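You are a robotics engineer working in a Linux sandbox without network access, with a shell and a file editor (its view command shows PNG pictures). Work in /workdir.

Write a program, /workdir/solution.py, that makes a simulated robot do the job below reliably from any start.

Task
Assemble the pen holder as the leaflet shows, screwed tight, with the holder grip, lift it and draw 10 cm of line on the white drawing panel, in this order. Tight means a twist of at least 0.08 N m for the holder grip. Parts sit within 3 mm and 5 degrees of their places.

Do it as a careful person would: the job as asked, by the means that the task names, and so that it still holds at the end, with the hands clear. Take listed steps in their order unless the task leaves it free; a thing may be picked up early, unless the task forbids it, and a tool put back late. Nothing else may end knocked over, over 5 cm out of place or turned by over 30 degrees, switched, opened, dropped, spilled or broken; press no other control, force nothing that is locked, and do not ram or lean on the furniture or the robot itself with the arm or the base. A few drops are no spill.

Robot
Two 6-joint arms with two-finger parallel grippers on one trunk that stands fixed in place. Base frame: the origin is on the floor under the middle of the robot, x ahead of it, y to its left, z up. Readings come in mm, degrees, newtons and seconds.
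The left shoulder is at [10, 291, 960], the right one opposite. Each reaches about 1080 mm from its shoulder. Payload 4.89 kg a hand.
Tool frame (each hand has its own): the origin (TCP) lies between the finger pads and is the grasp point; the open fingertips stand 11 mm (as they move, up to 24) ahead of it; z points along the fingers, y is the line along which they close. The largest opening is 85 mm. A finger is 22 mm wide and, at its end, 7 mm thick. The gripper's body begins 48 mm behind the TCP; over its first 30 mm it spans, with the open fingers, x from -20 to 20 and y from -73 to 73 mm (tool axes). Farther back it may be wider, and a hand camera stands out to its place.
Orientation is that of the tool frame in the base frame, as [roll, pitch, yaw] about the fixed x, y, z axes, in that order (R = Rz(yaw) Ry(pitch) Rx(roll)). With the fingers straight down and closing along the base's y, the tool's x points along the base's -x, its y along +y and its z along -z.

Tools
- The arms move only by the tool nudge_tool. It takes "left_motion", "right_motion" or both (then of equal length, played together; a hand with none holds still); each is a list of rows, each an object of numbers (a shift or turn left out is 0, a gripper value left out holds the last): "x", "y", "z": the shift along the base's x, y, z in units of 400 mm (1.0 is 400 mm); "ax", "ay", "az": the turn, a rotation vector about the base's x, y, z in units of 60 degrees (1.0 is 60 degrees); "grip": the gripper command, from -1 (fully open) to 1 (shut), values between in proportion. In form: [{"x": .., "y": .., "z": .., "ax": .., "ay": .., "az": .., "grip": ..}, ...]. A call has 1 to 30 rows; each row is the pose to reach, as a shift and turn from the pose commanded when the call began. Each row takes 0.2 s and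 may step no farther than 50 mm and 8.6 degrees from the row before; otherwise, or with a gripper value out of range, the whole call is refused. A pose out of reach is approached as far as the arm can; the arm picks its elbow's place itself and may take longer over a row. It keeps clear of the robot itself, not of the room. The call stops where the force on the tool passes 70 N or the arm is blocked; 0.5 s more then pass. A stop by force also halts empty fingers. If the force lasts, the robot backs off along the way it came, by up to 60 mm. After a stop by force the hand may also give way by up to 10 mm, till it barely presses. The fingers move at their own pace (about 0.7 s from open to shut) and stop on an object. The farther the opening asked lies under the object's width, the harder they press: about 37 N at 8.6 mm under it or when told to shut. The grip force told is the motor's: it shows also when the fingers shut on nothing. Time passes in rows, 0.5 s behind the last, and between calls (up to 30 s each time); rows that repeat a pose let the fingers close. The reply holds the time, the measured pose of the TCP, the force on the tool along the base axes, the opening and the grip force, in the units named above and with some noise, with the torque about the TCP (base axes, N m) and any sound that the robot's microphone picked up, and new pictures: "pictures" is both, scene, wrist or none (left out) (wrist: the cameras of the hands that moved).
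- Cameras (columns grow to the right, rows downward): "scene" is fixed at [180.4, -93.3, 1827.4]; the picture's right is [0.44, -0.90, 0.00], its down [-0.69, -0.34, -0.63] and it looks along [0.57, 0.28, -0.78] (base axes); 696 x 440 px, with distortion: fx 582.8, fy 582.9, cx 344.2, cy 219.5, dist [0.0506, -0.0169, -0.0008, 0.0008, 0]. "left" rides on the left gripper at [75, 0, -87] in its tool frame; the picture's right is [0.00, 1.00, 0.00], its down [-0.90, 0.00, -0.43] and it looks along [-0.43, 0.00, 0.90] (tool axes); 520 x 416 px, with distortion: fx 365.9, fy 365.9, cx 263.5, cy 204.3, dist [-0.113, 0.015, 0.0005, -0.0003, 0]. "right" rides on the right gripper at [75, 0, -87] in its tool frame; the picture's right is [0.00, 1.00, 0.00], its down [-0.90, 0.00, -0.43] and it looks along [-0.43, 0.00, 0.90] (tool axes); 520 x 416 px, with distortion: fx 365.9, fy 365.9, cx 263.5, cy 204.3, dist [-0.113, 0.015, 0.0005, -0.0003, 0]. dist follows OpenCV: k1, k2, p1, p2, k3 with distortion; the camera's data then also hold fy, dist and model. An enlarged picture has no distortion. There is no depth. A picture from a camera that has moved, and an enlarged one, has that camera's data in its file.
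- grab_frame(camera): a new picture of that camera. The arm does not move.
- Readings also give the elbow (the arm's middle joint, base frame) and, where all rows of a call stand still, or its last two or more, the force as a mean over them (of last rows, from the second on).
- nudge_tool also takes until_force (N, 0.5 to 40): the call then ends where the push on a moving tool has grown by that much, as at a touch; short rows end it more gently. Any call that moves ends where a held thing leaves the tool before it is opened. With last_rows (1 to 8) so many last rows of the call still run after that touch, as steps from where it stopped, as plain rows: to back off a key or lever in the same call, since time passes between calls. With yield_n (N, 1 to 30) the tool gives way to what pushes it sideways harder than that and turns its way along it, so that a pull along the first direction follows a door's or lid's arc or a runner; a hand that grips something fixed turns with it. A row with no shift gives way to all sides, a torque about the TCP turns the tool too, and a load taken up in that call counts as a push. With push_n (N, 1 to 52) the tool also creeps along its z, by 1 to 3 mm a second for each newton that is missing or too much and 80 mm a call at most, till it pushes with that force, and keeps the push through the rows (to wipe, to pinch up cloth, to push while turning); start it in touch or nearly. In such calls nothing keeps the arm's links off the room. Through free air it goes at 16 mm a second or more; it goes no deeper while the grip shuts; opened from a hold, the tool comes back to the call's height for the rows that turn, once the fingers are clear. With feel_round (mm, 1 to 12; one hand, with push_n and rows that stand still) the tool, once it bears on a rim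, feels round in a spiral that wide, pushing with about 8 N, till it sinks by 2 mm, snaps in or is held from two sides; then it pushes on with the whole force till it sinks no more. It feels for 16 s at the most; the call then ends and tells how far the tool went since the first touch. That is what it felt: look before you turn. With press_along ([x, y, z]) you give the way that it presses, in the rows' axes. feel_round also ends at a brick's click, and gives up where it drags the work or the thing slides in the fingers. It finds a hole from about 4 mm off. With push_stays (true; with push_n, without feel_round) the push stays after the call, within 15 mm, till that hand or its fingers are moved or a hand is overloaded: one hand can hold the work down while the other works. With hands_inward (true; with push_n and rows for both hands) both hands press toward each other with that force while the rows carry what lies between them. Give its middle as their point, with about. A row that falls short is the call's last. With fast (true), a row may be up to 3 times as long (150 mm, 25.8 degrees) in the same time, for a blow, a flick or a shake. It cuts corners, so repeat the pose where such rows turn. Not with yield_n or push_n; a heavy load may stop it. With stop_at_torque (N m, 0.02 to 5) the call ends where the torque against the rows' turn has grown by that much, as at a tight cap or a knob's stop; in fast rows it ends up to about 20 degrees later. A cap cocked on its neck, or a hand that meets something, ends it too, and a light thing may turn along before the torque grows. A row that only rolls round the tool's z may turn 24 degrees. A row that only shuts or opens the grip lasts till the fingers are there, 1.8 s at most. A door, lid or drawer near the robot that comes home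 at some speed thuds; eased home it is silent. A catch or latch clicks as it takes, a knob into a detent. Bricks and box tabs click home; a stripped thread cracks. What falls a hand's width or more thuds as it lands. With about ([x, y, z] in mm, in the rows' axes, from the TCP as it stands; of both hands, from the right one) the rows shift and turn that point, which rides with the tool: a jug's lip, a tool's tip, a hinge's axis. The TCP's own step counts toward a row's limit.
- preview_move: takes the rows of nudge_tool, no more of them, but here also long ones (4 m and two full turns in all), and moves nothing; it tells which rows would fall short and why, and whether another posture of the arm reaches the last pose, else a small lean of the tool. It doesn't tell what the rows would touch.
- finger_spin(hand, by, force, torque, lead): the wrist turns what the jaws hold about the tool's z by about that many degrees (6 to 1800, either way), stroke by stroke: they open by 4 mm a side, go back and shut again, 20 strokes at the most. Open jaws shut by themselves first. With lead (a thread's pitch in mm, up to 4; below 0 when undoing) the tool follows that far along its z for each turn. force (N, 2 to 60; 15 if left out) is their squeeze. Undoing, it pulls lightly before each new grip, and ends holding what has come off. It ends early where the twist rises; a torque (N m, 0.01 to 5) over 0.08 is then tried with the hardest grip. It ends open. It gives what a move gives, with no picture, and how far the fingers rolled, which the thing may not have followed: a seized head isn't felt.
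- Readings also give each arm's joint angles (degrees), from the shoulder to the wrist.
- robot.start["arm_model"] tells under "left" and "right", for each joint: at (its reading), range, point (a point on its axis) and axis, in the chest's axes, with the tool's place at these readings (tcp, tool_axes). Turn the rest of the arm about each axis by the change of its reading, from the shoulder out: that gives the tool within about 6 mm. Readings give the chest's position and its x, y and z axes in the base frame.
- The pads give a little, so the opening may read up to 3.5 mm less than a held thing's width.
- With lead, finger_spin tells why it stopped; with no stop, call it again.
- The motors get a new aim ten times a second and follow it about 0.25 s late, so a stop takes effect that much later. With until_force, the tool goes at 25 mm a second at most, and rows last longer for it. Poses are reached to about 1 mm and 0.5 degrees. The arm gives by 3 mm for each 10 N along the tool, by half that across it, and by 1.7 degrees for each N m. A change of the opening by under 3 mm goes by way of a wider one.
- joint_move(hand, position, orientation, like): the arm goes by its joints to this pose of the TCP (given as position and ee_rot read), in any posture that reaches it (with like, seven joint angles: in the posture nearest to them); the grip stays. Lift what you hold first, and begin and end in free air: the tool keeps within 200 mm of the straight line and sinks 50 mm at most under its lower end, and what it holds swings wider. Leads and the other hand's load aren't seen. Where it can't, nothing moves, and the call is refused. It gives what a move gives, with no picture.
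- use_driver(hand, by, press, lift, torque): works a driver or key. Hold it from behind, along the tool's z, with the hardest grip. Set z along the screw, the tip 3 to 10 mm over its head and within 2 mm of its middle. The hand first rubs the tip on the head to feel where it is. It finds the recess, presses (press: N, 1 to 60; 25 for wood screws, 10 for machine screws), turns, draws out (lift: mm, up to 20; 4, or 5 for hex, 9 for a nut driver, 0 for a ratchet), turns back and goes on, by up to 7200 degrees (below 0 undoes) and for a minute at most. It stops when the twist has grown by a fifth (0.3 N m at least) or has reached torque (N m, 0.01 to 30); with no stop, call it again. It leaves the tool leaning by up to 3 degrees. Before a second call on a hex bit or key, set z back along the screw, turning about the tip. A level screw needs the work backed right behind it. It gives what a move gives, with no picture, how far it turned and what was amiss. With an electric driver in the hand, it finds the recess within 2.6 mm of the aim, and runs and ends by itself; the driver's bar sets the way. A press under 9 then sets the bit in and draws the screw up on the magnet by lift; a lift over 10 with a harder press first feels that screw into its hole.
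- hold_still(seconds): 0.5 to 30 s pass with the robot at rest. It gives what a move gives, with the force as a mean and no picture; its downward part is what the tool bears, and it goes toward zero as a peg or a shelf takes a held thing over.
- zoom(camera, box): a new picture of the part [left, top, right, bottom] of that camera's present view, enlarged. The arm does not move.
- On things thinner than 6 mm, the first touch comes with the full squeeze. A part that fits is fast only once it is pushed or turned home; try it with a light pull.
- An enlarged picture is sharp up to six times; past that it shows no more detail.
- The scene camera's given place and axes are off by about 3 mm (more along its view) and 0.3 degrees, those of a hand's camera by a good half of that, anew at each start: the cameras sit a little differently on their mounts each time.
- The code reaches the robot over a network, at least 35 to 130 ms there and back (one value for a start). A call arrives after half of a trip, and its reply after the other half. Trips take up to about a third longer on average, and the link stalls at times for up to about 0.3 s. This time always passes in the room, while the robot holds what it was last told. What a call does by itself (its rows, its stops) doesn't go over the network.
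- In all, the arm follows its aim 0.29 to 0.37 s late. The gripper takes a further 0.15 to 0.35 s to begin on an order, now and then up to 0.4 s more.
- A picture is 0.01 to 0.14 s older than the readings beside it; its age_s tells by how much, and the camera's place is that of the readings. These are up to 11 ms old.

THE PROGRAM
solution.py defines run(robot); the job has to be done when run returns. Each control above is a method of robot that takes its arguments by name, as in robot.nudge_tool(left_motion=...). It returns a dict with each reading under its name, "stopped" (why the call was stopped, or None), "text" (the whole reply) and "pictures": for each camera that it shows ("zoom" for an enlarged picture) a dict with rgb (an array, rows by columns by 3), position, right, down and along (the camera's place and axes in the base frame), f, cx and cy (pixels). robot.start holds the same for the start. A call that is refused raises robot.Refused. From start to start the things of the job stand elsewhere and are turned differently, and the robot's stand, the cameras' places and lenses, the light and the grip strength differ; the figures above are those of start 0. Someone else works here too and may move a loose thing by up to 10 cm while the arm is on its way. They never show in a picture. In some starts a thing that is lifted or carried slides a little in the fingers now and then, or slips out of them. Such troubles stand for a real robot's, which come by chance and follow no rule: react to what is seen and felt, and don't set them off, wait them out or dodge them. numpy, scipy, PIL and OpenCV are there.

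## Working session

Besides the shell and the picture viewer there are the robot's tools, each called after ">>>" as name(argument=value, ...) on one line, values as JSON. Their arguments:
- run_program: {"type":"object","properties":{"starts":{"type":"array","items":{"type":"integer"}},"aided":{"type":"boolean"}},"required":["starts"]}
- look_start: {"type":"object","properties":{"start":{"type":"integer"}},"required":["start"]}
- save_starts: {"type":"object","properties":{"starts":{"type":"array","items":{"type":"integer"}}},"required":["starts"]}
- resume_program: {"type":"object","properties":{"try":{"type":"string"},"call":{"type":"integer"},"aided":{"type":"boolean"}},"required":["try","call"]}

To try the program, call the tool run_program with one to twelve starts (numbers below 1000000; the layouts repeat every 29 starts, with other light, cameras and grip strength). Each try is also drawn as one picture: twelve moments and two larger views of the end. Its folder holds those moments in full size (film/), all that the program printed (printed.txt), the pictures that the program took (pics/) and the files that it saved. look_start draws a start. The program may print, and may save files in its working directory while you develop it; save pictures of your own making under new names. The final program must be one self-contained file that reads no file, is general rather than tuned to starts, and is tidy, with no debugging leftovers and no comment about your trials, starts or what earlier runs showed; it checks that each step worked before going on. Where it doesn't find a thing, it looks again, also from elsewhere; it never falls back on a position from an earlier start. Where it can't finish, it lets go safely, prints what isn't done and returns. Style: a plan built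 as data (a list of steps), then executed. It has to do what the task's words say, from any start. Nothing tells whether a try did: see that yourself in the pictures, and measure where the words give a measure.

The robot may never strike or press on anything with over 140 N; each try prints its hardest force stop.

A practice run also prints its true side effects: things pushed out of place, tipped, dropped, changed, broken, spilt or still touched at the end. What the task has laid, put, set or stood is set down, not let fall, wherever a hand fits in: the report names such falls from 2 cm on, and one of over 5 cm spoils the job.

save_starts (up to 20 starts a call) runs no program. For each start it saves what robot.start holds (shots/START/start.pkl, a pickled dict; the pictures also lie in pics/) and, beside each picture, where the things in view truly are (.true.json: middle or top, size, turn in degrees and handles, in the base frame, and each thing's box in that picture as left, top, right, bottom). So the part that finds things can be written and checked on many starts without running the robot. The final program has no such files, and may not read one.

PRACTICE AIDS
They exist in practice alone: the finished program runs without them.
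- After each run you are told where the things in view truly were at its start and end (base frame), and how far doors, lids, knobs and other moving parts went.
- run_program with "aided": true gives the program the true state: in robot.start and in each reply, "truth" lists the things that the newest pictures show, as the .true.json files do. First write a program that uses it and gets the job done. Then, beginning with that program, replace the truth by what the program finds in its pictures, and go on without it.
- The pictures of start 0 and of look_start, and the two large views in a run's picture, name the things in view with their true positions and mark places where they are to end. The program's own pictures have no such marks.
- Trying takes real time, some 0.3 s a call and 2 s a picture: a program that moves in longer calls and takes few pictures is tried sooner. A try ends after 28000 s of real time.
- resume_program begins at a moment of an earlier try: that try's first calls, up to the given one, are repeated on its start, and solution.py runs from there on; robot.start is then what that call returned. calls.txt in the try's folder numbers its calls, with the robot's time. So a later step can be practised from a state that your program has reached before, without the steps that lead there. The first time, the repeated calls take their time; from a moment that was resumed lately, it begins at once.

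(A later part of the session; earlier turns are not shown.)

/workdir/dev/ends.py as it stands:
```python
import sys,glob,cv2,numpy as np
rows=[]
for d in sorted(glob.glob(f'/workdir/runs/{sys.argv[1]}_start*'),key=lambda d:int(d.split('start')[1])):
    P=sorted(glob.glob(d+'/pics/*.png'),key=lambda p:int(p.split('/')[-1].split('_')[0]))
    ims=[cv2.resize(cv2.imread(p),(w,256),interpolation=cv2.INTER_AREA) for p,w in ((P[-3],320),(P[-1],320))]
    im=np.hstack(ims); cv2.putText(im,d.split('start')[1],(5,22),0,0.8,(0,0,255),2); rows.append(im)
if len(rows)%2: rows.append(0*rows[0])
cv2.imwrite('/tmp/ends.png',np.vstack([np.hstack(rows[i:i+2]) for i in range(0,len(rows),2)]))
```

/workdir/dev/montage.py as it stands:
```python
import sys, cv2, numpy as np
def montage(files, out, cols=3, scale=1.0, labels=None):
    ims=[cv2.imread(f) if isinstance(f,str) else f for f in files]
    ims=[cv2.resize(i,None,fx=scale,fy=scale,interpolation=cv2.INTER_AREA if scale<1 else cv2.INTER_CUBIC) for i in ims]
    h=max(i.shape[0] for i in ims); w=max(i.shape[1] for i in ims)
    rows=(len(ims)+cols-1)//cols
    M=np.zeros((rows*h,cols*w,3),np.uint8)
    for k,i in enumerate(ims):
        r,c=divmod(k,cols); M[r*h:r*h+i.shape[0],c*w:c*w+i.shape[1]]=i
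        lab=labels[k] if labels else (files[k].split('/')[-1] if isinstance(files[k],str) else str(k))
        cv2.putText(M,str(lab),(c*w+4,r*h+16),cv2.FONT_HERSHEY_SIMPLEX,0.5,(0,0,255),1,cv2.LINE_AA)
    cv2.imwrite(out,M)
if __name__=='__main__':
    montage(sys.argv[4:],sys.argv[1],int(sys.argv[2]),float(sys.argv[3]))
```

View /tmp/ends.png

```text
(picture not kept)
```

View /tmp/m2.png

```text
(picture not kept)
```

```bash
cd /workdir && cmp solution.py dev/final_v4.py && echo "solution.py is clean v4"; wc -l solution.py; grep -c "dev only" solution.py; grep -n "#" solution.py | grep -v -- "-----" ; grep -n "open(\|pickle\|truth\|__file__" solution.py; cat runs/042_start*/printed.txt | sort | uniq -c
```

```text
solution.py is clean v4
1618 solution.py
0
15:# The gripper and its camera (columns: the picture's right, down and along), in the tool frame.
21:# Heights over the table.
27:# Grasping: the fingers' tilts from a part's axis, how much wider than the part they open, and the height to look from.
32:# Looking: shifts of the hands from their homes, pairs of angles to see a spot from, and how far round it to search.
38:# The grip's thread, the twist (N m) that counts as tight, and the line as drawn and as it must at least be measured.
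45:# The materials' ranges of hue and saturation, each as (lowest, highest, softness). Brass glares pale yellow.
242:# About the barrel's mouth: the barrel, its stand, and the cell's table, front posts and wire frames.
250:# About the middles of their top faces.
307:# A fallen holder may lie on an edge of its grip, so it is taken by its round barrel.
1156:    # A cube seen face on fits almost as well with a slight lean, so a lean has to match clearly better.
     12 All done.
      1 Mishap: the fingers did not get hold of the grip.
      1 Mishap: the holder has slipped out of the fingers.
      3 The grip holds a twist of 0.21 N m.
      1 The grip holds a twist of 0.22 N m.
      1 The grip holds a twist of 0.23 N m.
      2 The grip holds a twist of 0.26 N m.
      1 The grip holds a twist of 0.27 N m.
      1 The grip holds a twist of 0.28 N m.
      1 The grip holds a twist of 0.29 N m.
      1 The grip holds a twist of 0.34 N m.
      1 The grip holds a twist of 0.36 N m.
      2 The line measures 123 mm.
      6 The line measures 124 mm.
      2 The line measures 125 mm.
      2 The line measures 126 mm.
```

>>> run_program(starts=[248,249,250,251,252,253,254,255,256,257,258,259], aided=false)

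```text
start 248: the program ran to its end; ended at 623 s after 315 calls; force stops 0; side effects: none; picture: runs/043_start248/film.png
truly, at the start (base frame, mm): felt refill middle [789.0, 2.0, 955.0], turned -74.0 degrees; spacer middle [679.0, -12.0, 886.0], turned -27.0 degrees; brass weight middle [820.0, -27.0, 914.0], turned 83.0 degrees; holder grip middle [745.0, -76.0, 914.0], turned -74.0 degrees; white drawing panel middle [898.0, 367.0, 884.0], turned -90.0 degrees; ruler middle [772.0, -278.0, 882.0], turned -88.0 degrees; reset button middle [459.0, -210.0, 785.0], slid to -0.0 (shut 0.0, open 4.0); emergency stop middle [440.0, -320.0, 785.0], slid to 0.0 (shut 0.0, open 8.0); pen cap middle [830.0, -173.0, 893.0], turned -70.0 degrees
truly, at the end (base frame, mm): felt refill middle [840.0, 130.0, 951.0], turned -79.0 degrees; spacer middle [840.0, 129.0, 1009.0], turned 153.0 degrees; brass weight middle [840.0, 129.0, 1029.0], turned 99.0 degrees; holder grip middle [840.0, 130.0, 1039.0], turned 45.0 degrees; white drawing panel middle [898.0, 367.0, 884.0], turned -90.0 degrees
truly, parts that move: reset button slides from 0 (shut) to 4 (open) mm: -0 at the start, -0 to -0 on the way, -0 at the end; emergency stop slides from 0 (shut) to 8 (open) mm: 0 at the start, 0 to 0 on the way, 0 at the end; wavy front clamp lever turns from 0 (shut) to 90 (open) degrees: -0 at the start, -0 to -0 on the way, -0 at the end; main switch turns from 0 (shut) to 90 (open) degrees: 90 at the start, 90 to 90 on the way, 90 at the end; wavy rear clamp lever turns from 0 (shut) to 90 (open) degrees: -0 at the start, -0 to -0 on the way, -0 at the end; light knob turns from 0 (shut) to 90 (open) degrees: 90 at the start, 90 to 90 on the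 way, 90 at the end; wand switch slides from 0 (shut) to 8 (open) mm: 0 at the start, 0 to 0 on the way, 0 at the end; spiral front clamp lever turns from 0 (shut) to 90 (open) degrees: -0 at the start, -0 to -0 on the way, -0 at the end
Mishap: the fingers did not get hold of the spacer.
The grip holds a twist of 0.25 N m.
The line measures 124 mm.
All done.

start 249: the program ran to its end; ended at 454 s after 239 calls; force stops 0; side effects: none; picture: runs/043_start249/film.png
truly, at the start (base frame, mm): felt refill middle [643.0, -35.0, 955.0], turned -92.0 degrees; spacer middle [641.0, -99.0, 910.0], turned -92.0 degrees; brass weight middle [630.0, -60.0, 914.0], turned -7.0 degrees; holder grip middle [567.0, -79.0, 917.0], turned -78.0 degrees; white drawing panel middle [748.0, 367.0, 884.0], turned -90.0 degrees; ruler middle [622.0, -278.0, 882.0], turned -88.0 degrees; pen cap middle [680.0, -173.0, 893.0], turned -70.0 degrees; pen holder parts board middle [610.0, -66.0, 912.0], turned -92.0 degrees; circle stencil middle [692.0, -305.0, 881.0], turned -78.0 degrees; wand switch middle [768.0, -327.0, 903.0], slid to 0.0 (shut 0.0, open 8.0); loop wand middle [768.0, -294.0, 890.0], turned 90.0 degrees; holder barrel middle [690.0, 130.0, 975.0], turned -90.0 degrees
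truly, at the end (base frame, mm): felt refill middle [690.0, 130.0, 951.0], turned -56.0 degrees; brass weight middle [690.0, 130.0, 1029.0], turned 4.0 degrees; holder grip middle [690.0, 130.0, 1039.0], turned -129.0 degrees; white drawing panel middle [748.0, 367.0, 884.0], turned -90.0 degrees; ruler middle [622.0, -278.0, 882.0], turned -88.0 degrees; holder barrel middle [690.0, 130.0, 975.0], turned -90.0 degrees
truly, parts that move: wand switch slides from 0 (shut) to 8 (open) mm: 0 at the start, 0 to 0 on the way, 0 at the end; wavy front clamp lever turns from 0 (shut) to 90 (open) degrees: -0 at the start, -0 to -0 on the way, -0 at the end; spiral front clamp lever turns from 0 (shut) to 90 (open) degrees: -0 at the start, -0 to -0 on the way, -0 at the end; wavy rear clamp lever turns from 0 (shut) to 90 (open) degrees: -0 at the start, -0 to -0 on the way, -0 at the end
The grip holds a twist of 0.31 N m.
The line measures 125 mm.
All done.

start 250: the program ran to its end; ended at 541 s after 271 calls; force stops 0; side effects: none; picture: runs/043_start250/film.png
truly, at the start (base frame, mm): felt refill middle [746.0, -69.0, 955.0], turned -69.0 degrees; spacer middle [769.0, -128.0, 910.0], turned -69.0 degrees; brass weight middle [751.0, -97.0, 914.0], turned -123.0 degrees; holder grip middle [679.0, -102.0, 917.0], turned 52.0 degrees; white drawing panel middle [798.0, 317.0, 884.0], turned -90.0 degrees; ruler middle [672.0, -328.0, 882.0], turned -88.0 degrees; pen cap middle [730.0, -223.0, 893.0], turned -70.0 degrees; circle stencil middle [742.0, -355.0, 881.0], turned -78.0 degrees; pen holder parts board middle [727.0, -110.0, 912.0], turned -69.0 degrees
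truly, at the end (base frame, mm): felt refill middle [740.0, 80.0, 951.0], turned -56.0 degrees; brass weight middle [741.0, 80.0, 1029.0], turned -113.0 degrees; holder grip middle [740.0, 80.0, 1039.0], turned 46.0 degrees; white drawing panel middle [798.0, 317.0, 884.0], turned -90.0 degrees
truly, parts that move: wavy front clamp lever turns from 0 (shut) to 90 (open) degrees: -0 at the start, -0 to -0 on the way, -0 at the end; main switch turns from 0 (shut) to 90 (open) degrees: 90 at the start, 90 to 90 on the way, 90 at the end; wavy rear clamp lever turns from 0 (shut) to 90 (open) degrees: -0 at the start, -0 to -0 on the way, -0 at the end; wand switch slides from 0 (shut) to 8 (open) mm: 0 at the start, 0 to 0 on the way, 0 at the end; light knob turns from 0 (shut) to 90 (open) degrees: 90 at the start, 90 to 90 on the way, 90 at the end; spiral front clamp lever turns from 0 (shut) to 90 (open) degrees: -0 at the start, -0 to -0 on the way, -0 at the end
Mishap: the spacer has slipped out of the fingers.
The grip holds a twist of 0.28 N m.
The line measures 123 mm.
All done.

start 251: the program ran to its end; ended at 546 s after 289 calls; force stops 0; side effects: none; picture: runs/043_start251/film.png
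truly, at the start (base frame, mm): felt refill middle [792.0, -147.0, 955.0], turned -93.0 degrees; spacer middle [789.0, -210.0, 910.0], turned -93.0 degrees; brass weight middle [714.0, -116.0, 914.0], turned -118.0 degrees; holder grip middle [725.0, -207.0, 914.0], turned -93.0 degrees; white drawing panel middle [848.0, 217.0, 884.0], turned -90.0 degrees; ruler middle [722.0, -428.0, 882.0], turned -88.0 degrees; pen cap middle [780.0, -323.0, 893.0], turned -70.0 degrees
truly, at the end (base frame, mm): felt refill middle [790.0, -20.0, 951.0], turned -79.0 degrees; holder grip middle [790.0, -20.0, 1039.0], turned -140.0 degrees; white drawing panel middle [848.0, 217.0, 884.0], turned -90.0 degrees
truly, parts that move: wavy front clamp lever turns from 0 (shut) to 90 (open) degrees: -0 at the start, -0 to -0 on the way, -0 at the end; wavy rear clamp lever turns from 0 (shut) to 90 (open) degrees: -0 at the start, -0 to -0 on the way, -0 at the end; spiral front clamp lever turns from 0 (shut) to 90 (open) degrees: -0 at the start, -0 to -0 on the way, -0 at the end; wand switch slides from 0 (shut) to 8 (open) mm: 0 at the start, 0 to 0 on the way, 0 at the end; light knob turns from 0 (shut) to 90 (open) degrees: 90 at the start, 90 to 90 on the way, 90 at the end; main switch turns from 0 (shut) to 90 (open) degrees: 90 at the start, 90 to 90 on the way, 90 at the end; emergency stop slides from 0 (shut) to 8 (open) mm: 0 at the start, 0 to 0 on the way, 0 at the end; spiral rear clamp lever turns from 0 (shut) to 90 (open) degrees: -0 at the start, -0 to -0 on the way, -0 at the end
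The grip holds a twist of 0.22 N m.
The line measures 124 mm.
All done.

start 252: the program ran to its end; ended at 472 s after 220 calls; force stops 0; side effects: none; picture: runs/043_start252/film.png
truly, at the start (base frame, mm): felt refill middle [734.0, 63.0, 955.0], turned -52.0 degrees; spacer middle [774.0, 12.0, 910.0], turned -52.0 degrees; brass weight middle [684.0, 24.0, 914.0], turned -52.0 degrees; holder grip middle [718.0, -49.0, 917.0], turned -79.0 degrees; white drawing panel middle [848.0, 418.0, 884.0], turned -90.0 degrees; holder barrel middle [790.0, 180.0, 975.0], turned -90.0 degrees
truly, at the end (base frame, mm): felt refill middle [790.0, 180.0, 951.0], turned -56.0 degrees; spacer middle [790.0, 180.0, 1009.0], turned -9.0 degrees; brass weight middle [790.0, 180.0, 1029.0], turned -51.0 degrees; holder grip middle [790.0, 180.0, 1039.0], turned 49.0 degrees; white drawing panel middle [848.0, 418.0, 884.0], turned -90.0 degrees
truly, parts that move: wavy front clamp lever turns from 0 (shut) to 90 (open) degrees: -0 at the start, -0 to -0 on the way, -0 at the end; main switch turns from 0 (shut) to 90 (open) degrees: 90 at the start, 90 to 90 on the way, 90 at the end; light knob turns from 0 (shut) to 90 (open) degrees: 90 at the start, 90 to 90 on the way, 90 at the end; wand switch slides from 0 (shut) to 8 (open) mm: 0 at the start, 0 to 0 on the way, 0 at the end; emergency stop slides from 0 (shut) to 8 (open) mm: 0 at the start, 0 to 0 on the way, 0 at the end; wavy rear clamp lever turns from 0 (shut) to 90 (open) degrees: -0 at the start, -0 to -0 on the way, -0 at the end; spiral front clamp lever turns from 0 (shut) to 90 (open) degrees: -0 at the start, -0 to -0 on the way, -0 at the end
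The grip holds a twist of 0.38 N m.
The line measures 125 mm.
All done.

start 253: the program ran to its end; ended at 508 s after 241 calls; force stops 0; side effects: none; picture: runs/043_start253/film.png
truly, at the start (base frame, mm): felt refill middle [772.0, 63.0, 955.0], turned -59.0 degrees; spacer middle [805.0, 9.0, 910.0], turned -59.0 degrees; brass weight middle [716.0, 3.0, 914.0], turned 123.0 degrees; holder grip middle [750.0, -24.0, 914.0], turned -59.0 degrees; white drawing panel middle [798.0, 417.0, 884.0], turned -90.0 degrees; holder barrel middle [740.0, 180.0, 975.0], turned -90.0 degrees; assembly stand middle [740.0, 180.0, 917.0], turned -90.0 degrees
truly, at the end (base frame, mm): brass weight middle [740.0, 180.0, 1029.0], turned -120.0 degrees; holder grip middle [740.0, 180.0, 1039.0], turned 51.0 degrees; white drawing panel middle [798.0, 417.0, 884.0], turned -90.0 degrees
truly, parts that move: wavy front clamp lever turns from 0 (shut) to 90 (open) degrees: -0 at the start, -0 to -0 on the way, -0 at the end; main switch turns from 0 (shut) to 90 (open) degrees: 90 at the start, 90 to 90 on the way, 90 at the end; wand switch slides from 0 (shut) to 8 (open) mm: 0 at the start, 0 to 0 on the way, 0 at the end; light knob turns from 0 (shut) to 90 (open) degrees: 90 at the start, 90 to 90 on the way, 90 at the end; wavy rear clamp lever turns from 0 (shut) to 90 (open) degrees: -0 at the start, -0 to -0 on the way, -0 at the end; spiral front clamp lever turns from 0 (shut) to 90 (open) degrees: -0 at the start, -0 to -0 on the way, -0 at the end
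The grip holds a twist of 0.30 N m.
The line measures 124 mm.
All done.

start 254: the program ran to its end; ended at 504 s after 278 calls; force stops 0; side effects: none; picture: runs/043_start254/film.png
truly, at the start (base frame, mm): felt refill middle [815.0, -134.0, 955.0], turned -107.0 degrees; spacer middle [797.0, -195.0, 910.0], turned -107.0 degrees; brass weight middle [811.0, -171.0, 914.0], turned 22.0 degrees; holder grip middle [726.0, -162.0, 917.0], turned -162.0 degrees; white drawing panel middle [848.0, 268.0, 884.0], turned -90.0 degrees; ruler middle [722.0, -378.0, 882.0], turned -88.0 degrees; pen cap middle [780.0, -273.0, 893.0], turned -70.0 degrees; circle stencil middle [792.0, -405.0, 881.0], turned -78.0 degrees
truly, at the end (base frame, mm): felt refill middle [790.0, 30.0, 951.0], turned -86.0 degrees; holder grip middle [790.0, 30.0, 1039.0], turned 132.0 degrees; white drawing panel middle [848.0, 268.0, 884.0], turned -90.0 degrees
truly, parts that move: wavy front clamp lever turns from 0 (shut) to 90 (open) degrees: -0 at the start, -0 to -0 on the way, -0 at the end; wavy rear clamp lever turns from 0 (shut) to 90 (open) degrees: -0 at the start, -0 to -0 on the way, -0 at the end; spiral front clamp lever turns from 0 (shut) to 90 (open) degrees: -0 at the start, -0 to -0 on the way, -0 at the end; wand switch slides from 0 (shut) to 8 (open) mm: 0 at the start, 0 to 0 on the way, 0 at the end; light knob turns from 0 (shut) to 90 (open) degrees: 90 at the start, 90 to 90 on the way, 90 at the end; main switch turns from 0 (shut) to 90 (open) degrees: 90 at the start, 90 to 90 on the way, 90 at the end
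The grip holds a twist of 0.34 N m.
The line measures 125 mm.
All done.

start 255: the program ran to its end; ended at 511 s after 236 calls; force stops 0; side effects: none; picture: runs/043_start255/film.png
truly, at the start (base frame, mm): felt refill middle [884.0, -50.0, 955.0], turned -91.0 degrees; spacer middle [883.0, -114.0, 910.0], turned -91.0 degrees; brass weight middle [854.0, -126.0, 914.0], turned 86.0 degrees; holder grip middle [831.0, -54.0, 917.0], turned -54.0 degrees; white drawing panel middle [848.0, 318.0, 884.0], turned -90.0 degrees; holder barrel middle [790.0, 80.0, 975.0], turned -90.0 degrees; main switch middle [406.0, 30.0, 785.0], turned to 90.0 degrees (shut 0.0, open 90.0)
truly, at the end (base frame, mm): felt refill middle [790.0, 80.0, 951.0], turned -79.0 degrees; holder grip middle [790.0, 80.0, 1039.0], turned -45.0 degrees; white drawing panel middle [848.0, 318.0, 884.0], turned -90.0 degrees
truly, parts that move: main switch turns from 0 (shut) to 90 (open) degrees: 90 at the start, 90 to 90 on the way, 90 at the end; wavy front clamp lever turns from 0 (shut) to 90 (open) degrees: -0 at the start, -0 to -0 on the way, -0 at the end; wavy rear clamp lever turns from 0 (shut) to 90 (open) degrees: -0 at the start, -0 to -0 on the way, -0 at the end; wand switch slides from 0 (shut) to 8 (open) mm: 0 at the start, 0 to 0 on the way, 0 at the end; spiral front clamp lever turns from 0 (shut) to 90 (open) degrees: -0 at the start, -0 to -0 on the way, -0 at the end; light knob turns from 0 (shut) to 90 (open) degrees: 90 at the start, 90 to 90 on the way, 90 at the end
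The grip holds a twist of 0.30 N m.
The line measures 125 mm.
All done.

start 256: the program ran to its end; ended at 497 s after 254 calls; force stops 0; side effects: none; picture: runs/043_start256/film.png
truly, at the start (base frame, mm): felt refill middle [841.0, -19.0, 955.0], turned -77.0 degrees; spacer middle [797.0, -44.0, 910.0], turned 141.0 degrees; brass weight middle [748.0, -13.0, 914.0], turned 45.0 degrees; holder grip middle [793.0, -96.0, 914.0], turned -77.0 degrees; white drawing panel middle [898.0, 367.0, 884.0], turned -90.0 degrees; ruler middle [772.0, -278.0, 882.0], turned -88.0 degrees; holder barrel middle [840.0, 130.0, 975.0], turned -90.0 degrees; pen cap middle [830.0, -173.0, 893.0], turned -70.0 degrees; emergency stop middle [440.0, -320.0, 785.0], slid to 0.0 (shut 0.0, open 8.0); circle stencil middle [842.0, -305.0, 881.0], turned -78.0 degrees
truly, at the end (base frame, mm): holder grip middle [840.0, 130.0, 1039.0], turned -44.0 degrees; white drawing panel middle [898.0, 367.0, 884.0], turned -90.0 degrees
truly, parts that move: emergency stop slides from 0 (shut) to 8 (open) mm: 0 at the start, 0 to 0 on the way, 0 at the end; wavy front clamp lever turns from 0 (shut) to 90 (open) degrees: -0 at the start, -0 to -0 on the way, -0 at the end; main switch turns from 0 (shut) to 90 (open) degrees: 90 at the start, 90 to 90 on the way, 90 at the end; wavy rear clamp lever turns from 0 (shut) to 90 (open) degrees: -0 at the start, -0 to -0 on the way, -0 at the end; wand switch slides from 0 (shut) to 8 (open) mm: 0 at the start, 0 to 0 on the way, 0 at the end; light knob turns from 0 (shut) to 90 (open) degrees: 90 at the start, 90 to 90 on the way, 90 at the end; spiral front clamp lever turns from 0 (shut) to 90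 (open) degrees: -0 at the start, -0 to -0 on the way, -0 at the end
The grip holds a twist of 0.23 N m.
The line measures 124 mm.
All done.

start 257: the program ran to its end; ended at 493 s after 245 calls; force stops 0; side effects: none; picture: runs/043_start257/film.png
truly, at the start (base frame, mm): felt refill middle [834.0, -64.0, 955.0], turned -93.0 degrees; spacer middle [831.0, -128.0, 910.0], turned -93.0 degrees; brass weight middle [792.0, -86.0, 914.0], turned -59.0 degrees; holder grip middle [767.0, -124.0, 914.0], turned -93.0 degrees; white drawing panel middle [848.0, 317.0, 884.0], turned -90.0 degrees; holder barrel middle [790.0, 80.0, 975.0], turned -90.0 degrees; main switch middle [406.0, 30.0, 785.0], turned to 90.0 degrees (shut 0.0, open 90.0)
truly, at the end (base frame, mm): felt refill middle [790.0, 80.0, 951.0], turned -79.0 degrees; holder grip middle [790.0, 80.0, 1039.0], turned -45.0 degrees; white drawing panel middle [848.0, 317.0, 884.0], turned -90.0 degrees
truly, parts that move: main switch turns from 0 (shut) to 90 (open) degrees: 90 at the start, 90 to 90 on the way, 90 at the end; wavy front clamp lever turns from 0 (shut) to 90 (open) degrees: -0 at the start, -0 to -0 on the way, -0 at the end; wavy rear clamp lever turns from 0 (shut) to 90 (open) degrees: -0 at the start, -0 to -0 on the way, -0 at the end; wand switch slides from 0 (shut) to 8 (open) mm: 0 at the start, 0 to 0 on the way, 0 at the end; light knob turns from 0 (shut) to 90 (open) degrees: 90 at the start, 90 to 90 on the way, 90 at the end; spiral front clamp lever turns from 0 (shut) to 90 (open) degrees: -0 at the start, -0 to -0 on the way, -0 at the end
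The grip holds a twist of 0.25 N m.
The line measures 125 mm.
All done.

start 258: the program ran to its end; ended at 445 s after 225 calls; force stops 0; side effects: none; picture: runs/043_start258/film.png
truly, at the start (base frame, mm): felt refill middle [776.0, 2.0, 955.0], turned -90.0 degrees; spacer middle [776.0, -62.0, 910.0], turned -90.0 degrees; brass weight middle [743.0, 14.0, 914.0], turned -31.0 degrees; holder grip middle [695.0, -48.0, 914.0], turned -120.0 degrees; white drawing panel middle [848.0, 367.0, 884.0], turned -90.0 degrees
truly, at the end (base frame, mm): felt refill middle [790.0, 130.0, 951.0], turned -78.0 degrees; brass weight middle [790.0, 130.0, 1029.0], turned -21.0 degrees; holder grip middle [790.0, 130.0, 1039.0], turned -37.0 degrees; white drawing panel middle [848.0, 367.0, 884.0], turned -90.0 degrees
truly, parts that move: wavy front clamp lever turns from 0 (shut) to 90 (open) degrees: -0 at the start, -0 to -0 on the way, -0 at the end; main switch turns from 0 (shut) to 90 (open) degrees: 90 at the start, 90 to 90 on the way, 90 at the end; wavy rear clamp lever turns from 0 (shut) to 90 (open) degrees: -0 at the start, -0 to -0 on the way, -0 at the end; wand switch slides from 0 (shut) to 8 (open) mm: 0 at the start, 0 to 0 on the way, 0 at the end; light knob turns from 0 (shut) to 90 (open) degrees: 90 at the start, 90 to 90 on the way, 90 at the end; emergency stop slides from 0 (shut) to 8 (open) mm: 0 at the start, 0 to 0 on the way, 0 at the end; spiral front clamp lever turns from 0 (shut) to 90 (open) degrees: -0 at the start, -0 to -0 on the way, -0 at the end
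The grip holds a twist of 0.21 N m.
The line measures 125 mm.
All done.

start 259: the program ran to its end; ended at 523 s after 254 calls; force stops 0; side effects: none; picture: runs/043_start259/film.png
truly, at the start (base frame, mm): felt refill middle [759.0, -16.0, 955.0], turned -76.0 degrees; spacer middle [774.0, -78.0, 910.0], turned -76.0 degrees; brass weight middle [697.0, -59.0, 908.0], turned 13.0 degrees; holder grip middle [712.0, -94.0, 914.0], turned -76.0 degrees; white drawing panel middle [798.0, 368.0, 884.0], turned -90.0 degrees
truly, at the end (base frame, mm): felt refill middle [740.0, 130.0, 951.0], turned -56.0 degrees; spacer middle [740.0, 130.0, 1009.0], turned 22.0 degrees; brass weight middle [740.0, 130.0, 1029.0], turned -97.0 degrees; holder grip middle [740.0, 130.0, 1039.0], turned 49.0 degrees; white drawing panel middle [798.0, 368.0, 884.0], turned -90.0 degrees
truly, parts that move: wavy front clamp lever turns from 0 (shut) to 90 (open) degrees: -0 at the start, -0 to -0 on the way, -0 at the end; main switch turns from 0 (shut) to 90 (open) degrees: 90 at the start, 90 to 90 on the way, 90 at the end; wand switch slides from 0 (shut) to 8 (open) mm: 0 at the start, 0 to 0 on the way, 0 at the end; light knob turns from 0 (shut) to 90 (open) degrees: 90 at the start, 90 to 90 on the way, 90 at the end; wavy rear clamp lever turns from 0 (shut) to 90 (open) degrees: -0 at the start, -0 to -0 on the way, -0 at the end; spiral front clamp lever turns from 0 (shut) to 90 (open) degrees: -0 at the start, -0 to -0 on the way, -0 at the end
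The grip holds a twist of 0.24 N m.
The line measures 123 mm.
All done.
```

```bash
cd /workdir; cmp solution.py dev/final_v4.py && echo same; python3 dev/ends.py 043; A=$(ls runs/043_start248/pics/*zoom.png | sed -n '16,35p'); B=$(ls runs/043_start250/pics/*zoom.png | sed -n '16,35p'); python3 dev/montage.py /tmp/m2.png 5 0.5 $A;  python3 dev/montage.py /tmp/m3.png 5 0.5 $B
```

```text
same
```

View /tmp/ends.png

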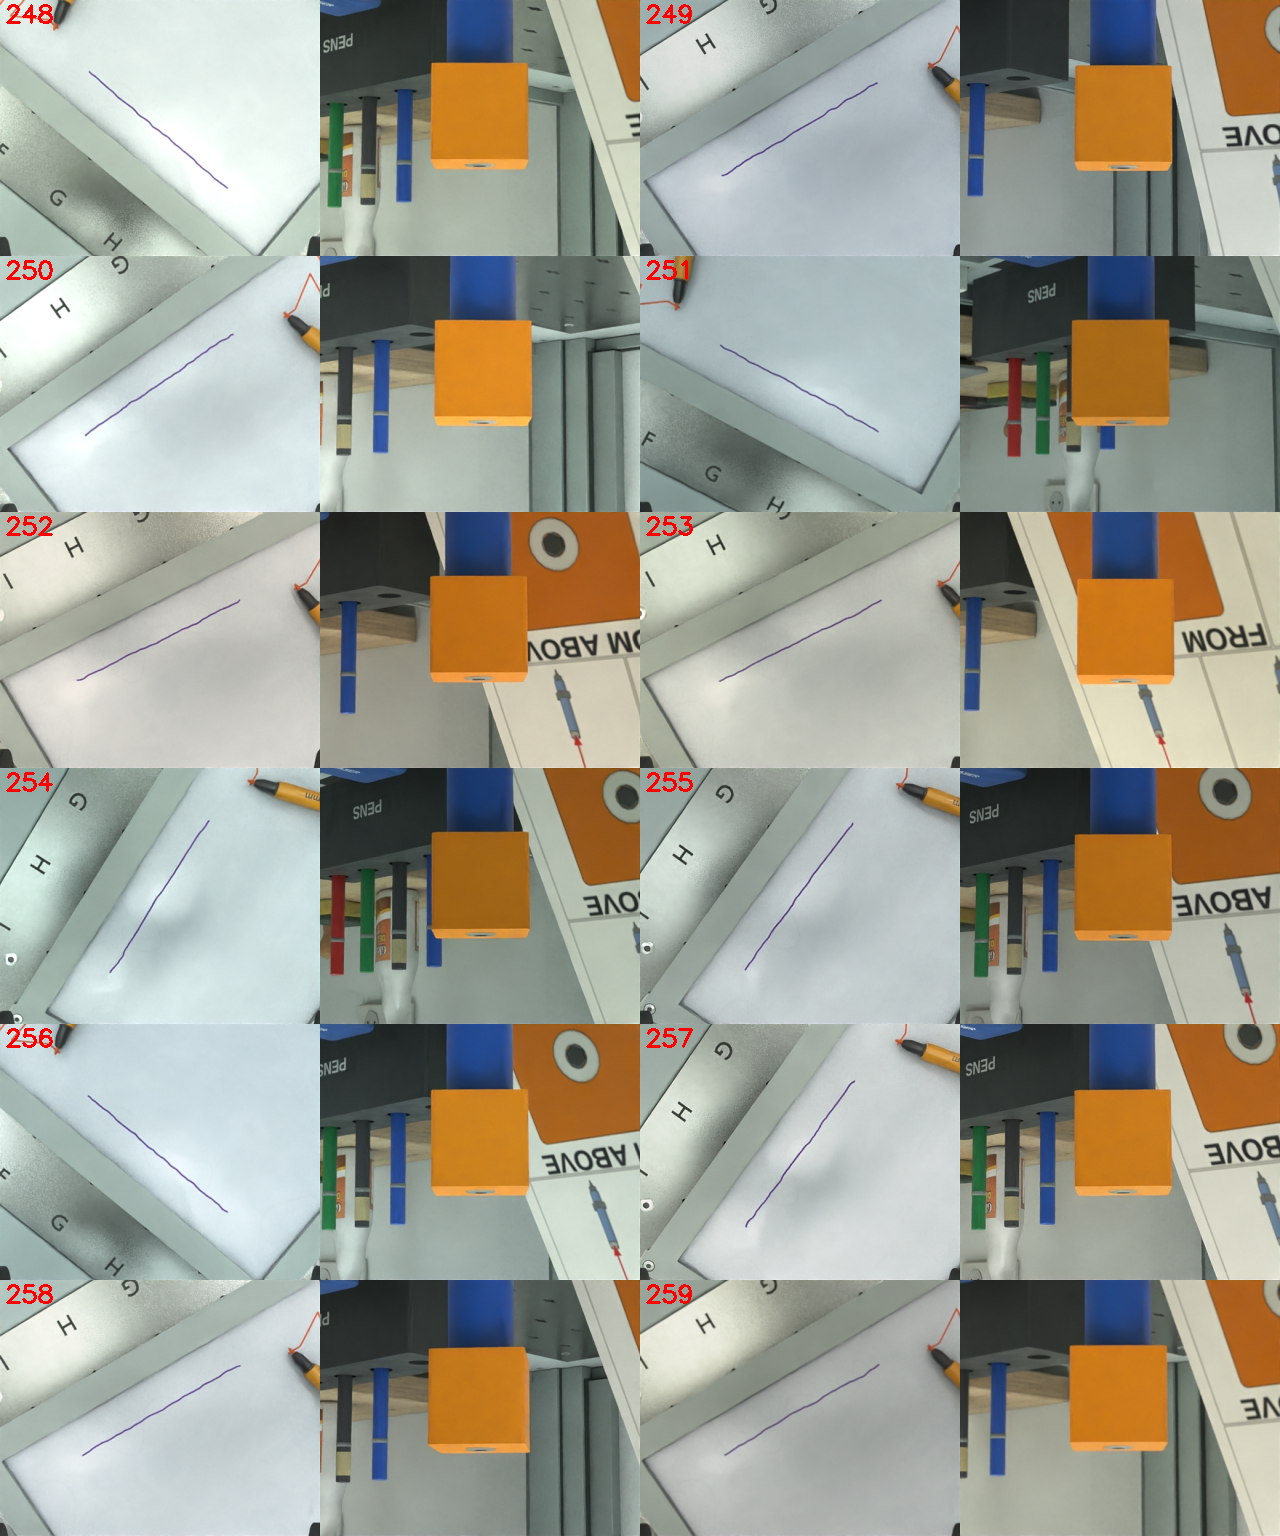

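View /tmp/m2.png

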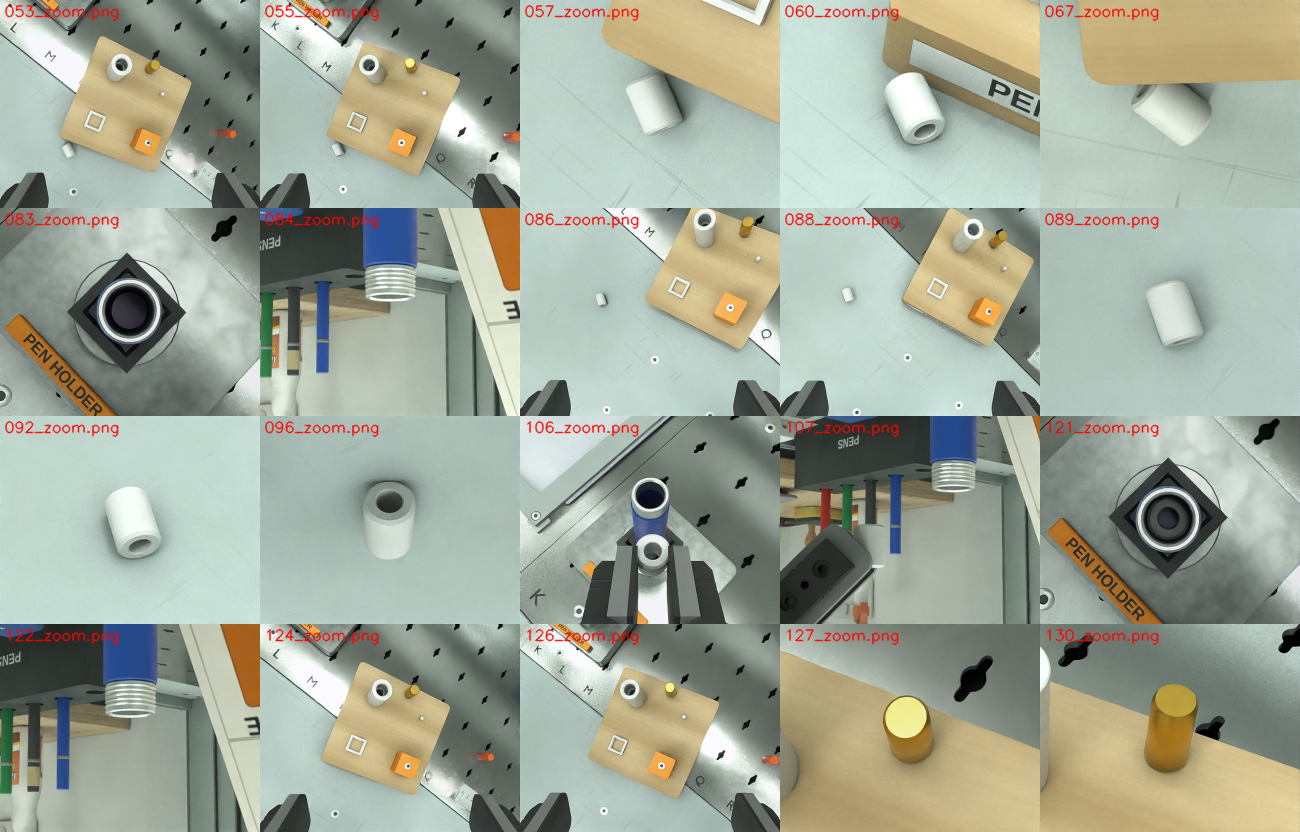

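View /tmp/m3.png

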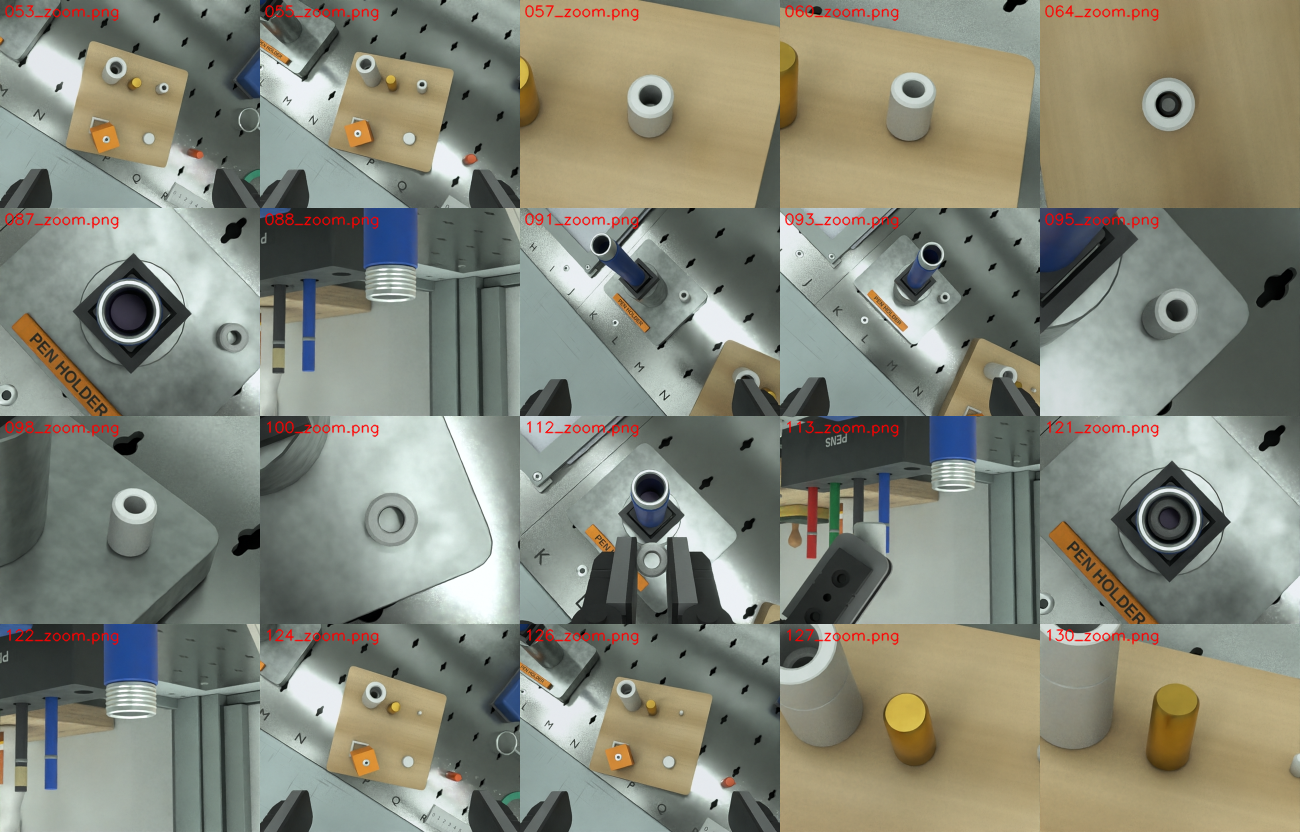

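```bash
cd /workdir && cmp solution.py dev/final_v4.py && echo same && wc -l solution.py && ls
```

```text
same
1618 solution.py
dev
pics
runs
shots
solution.py
src
start0
```

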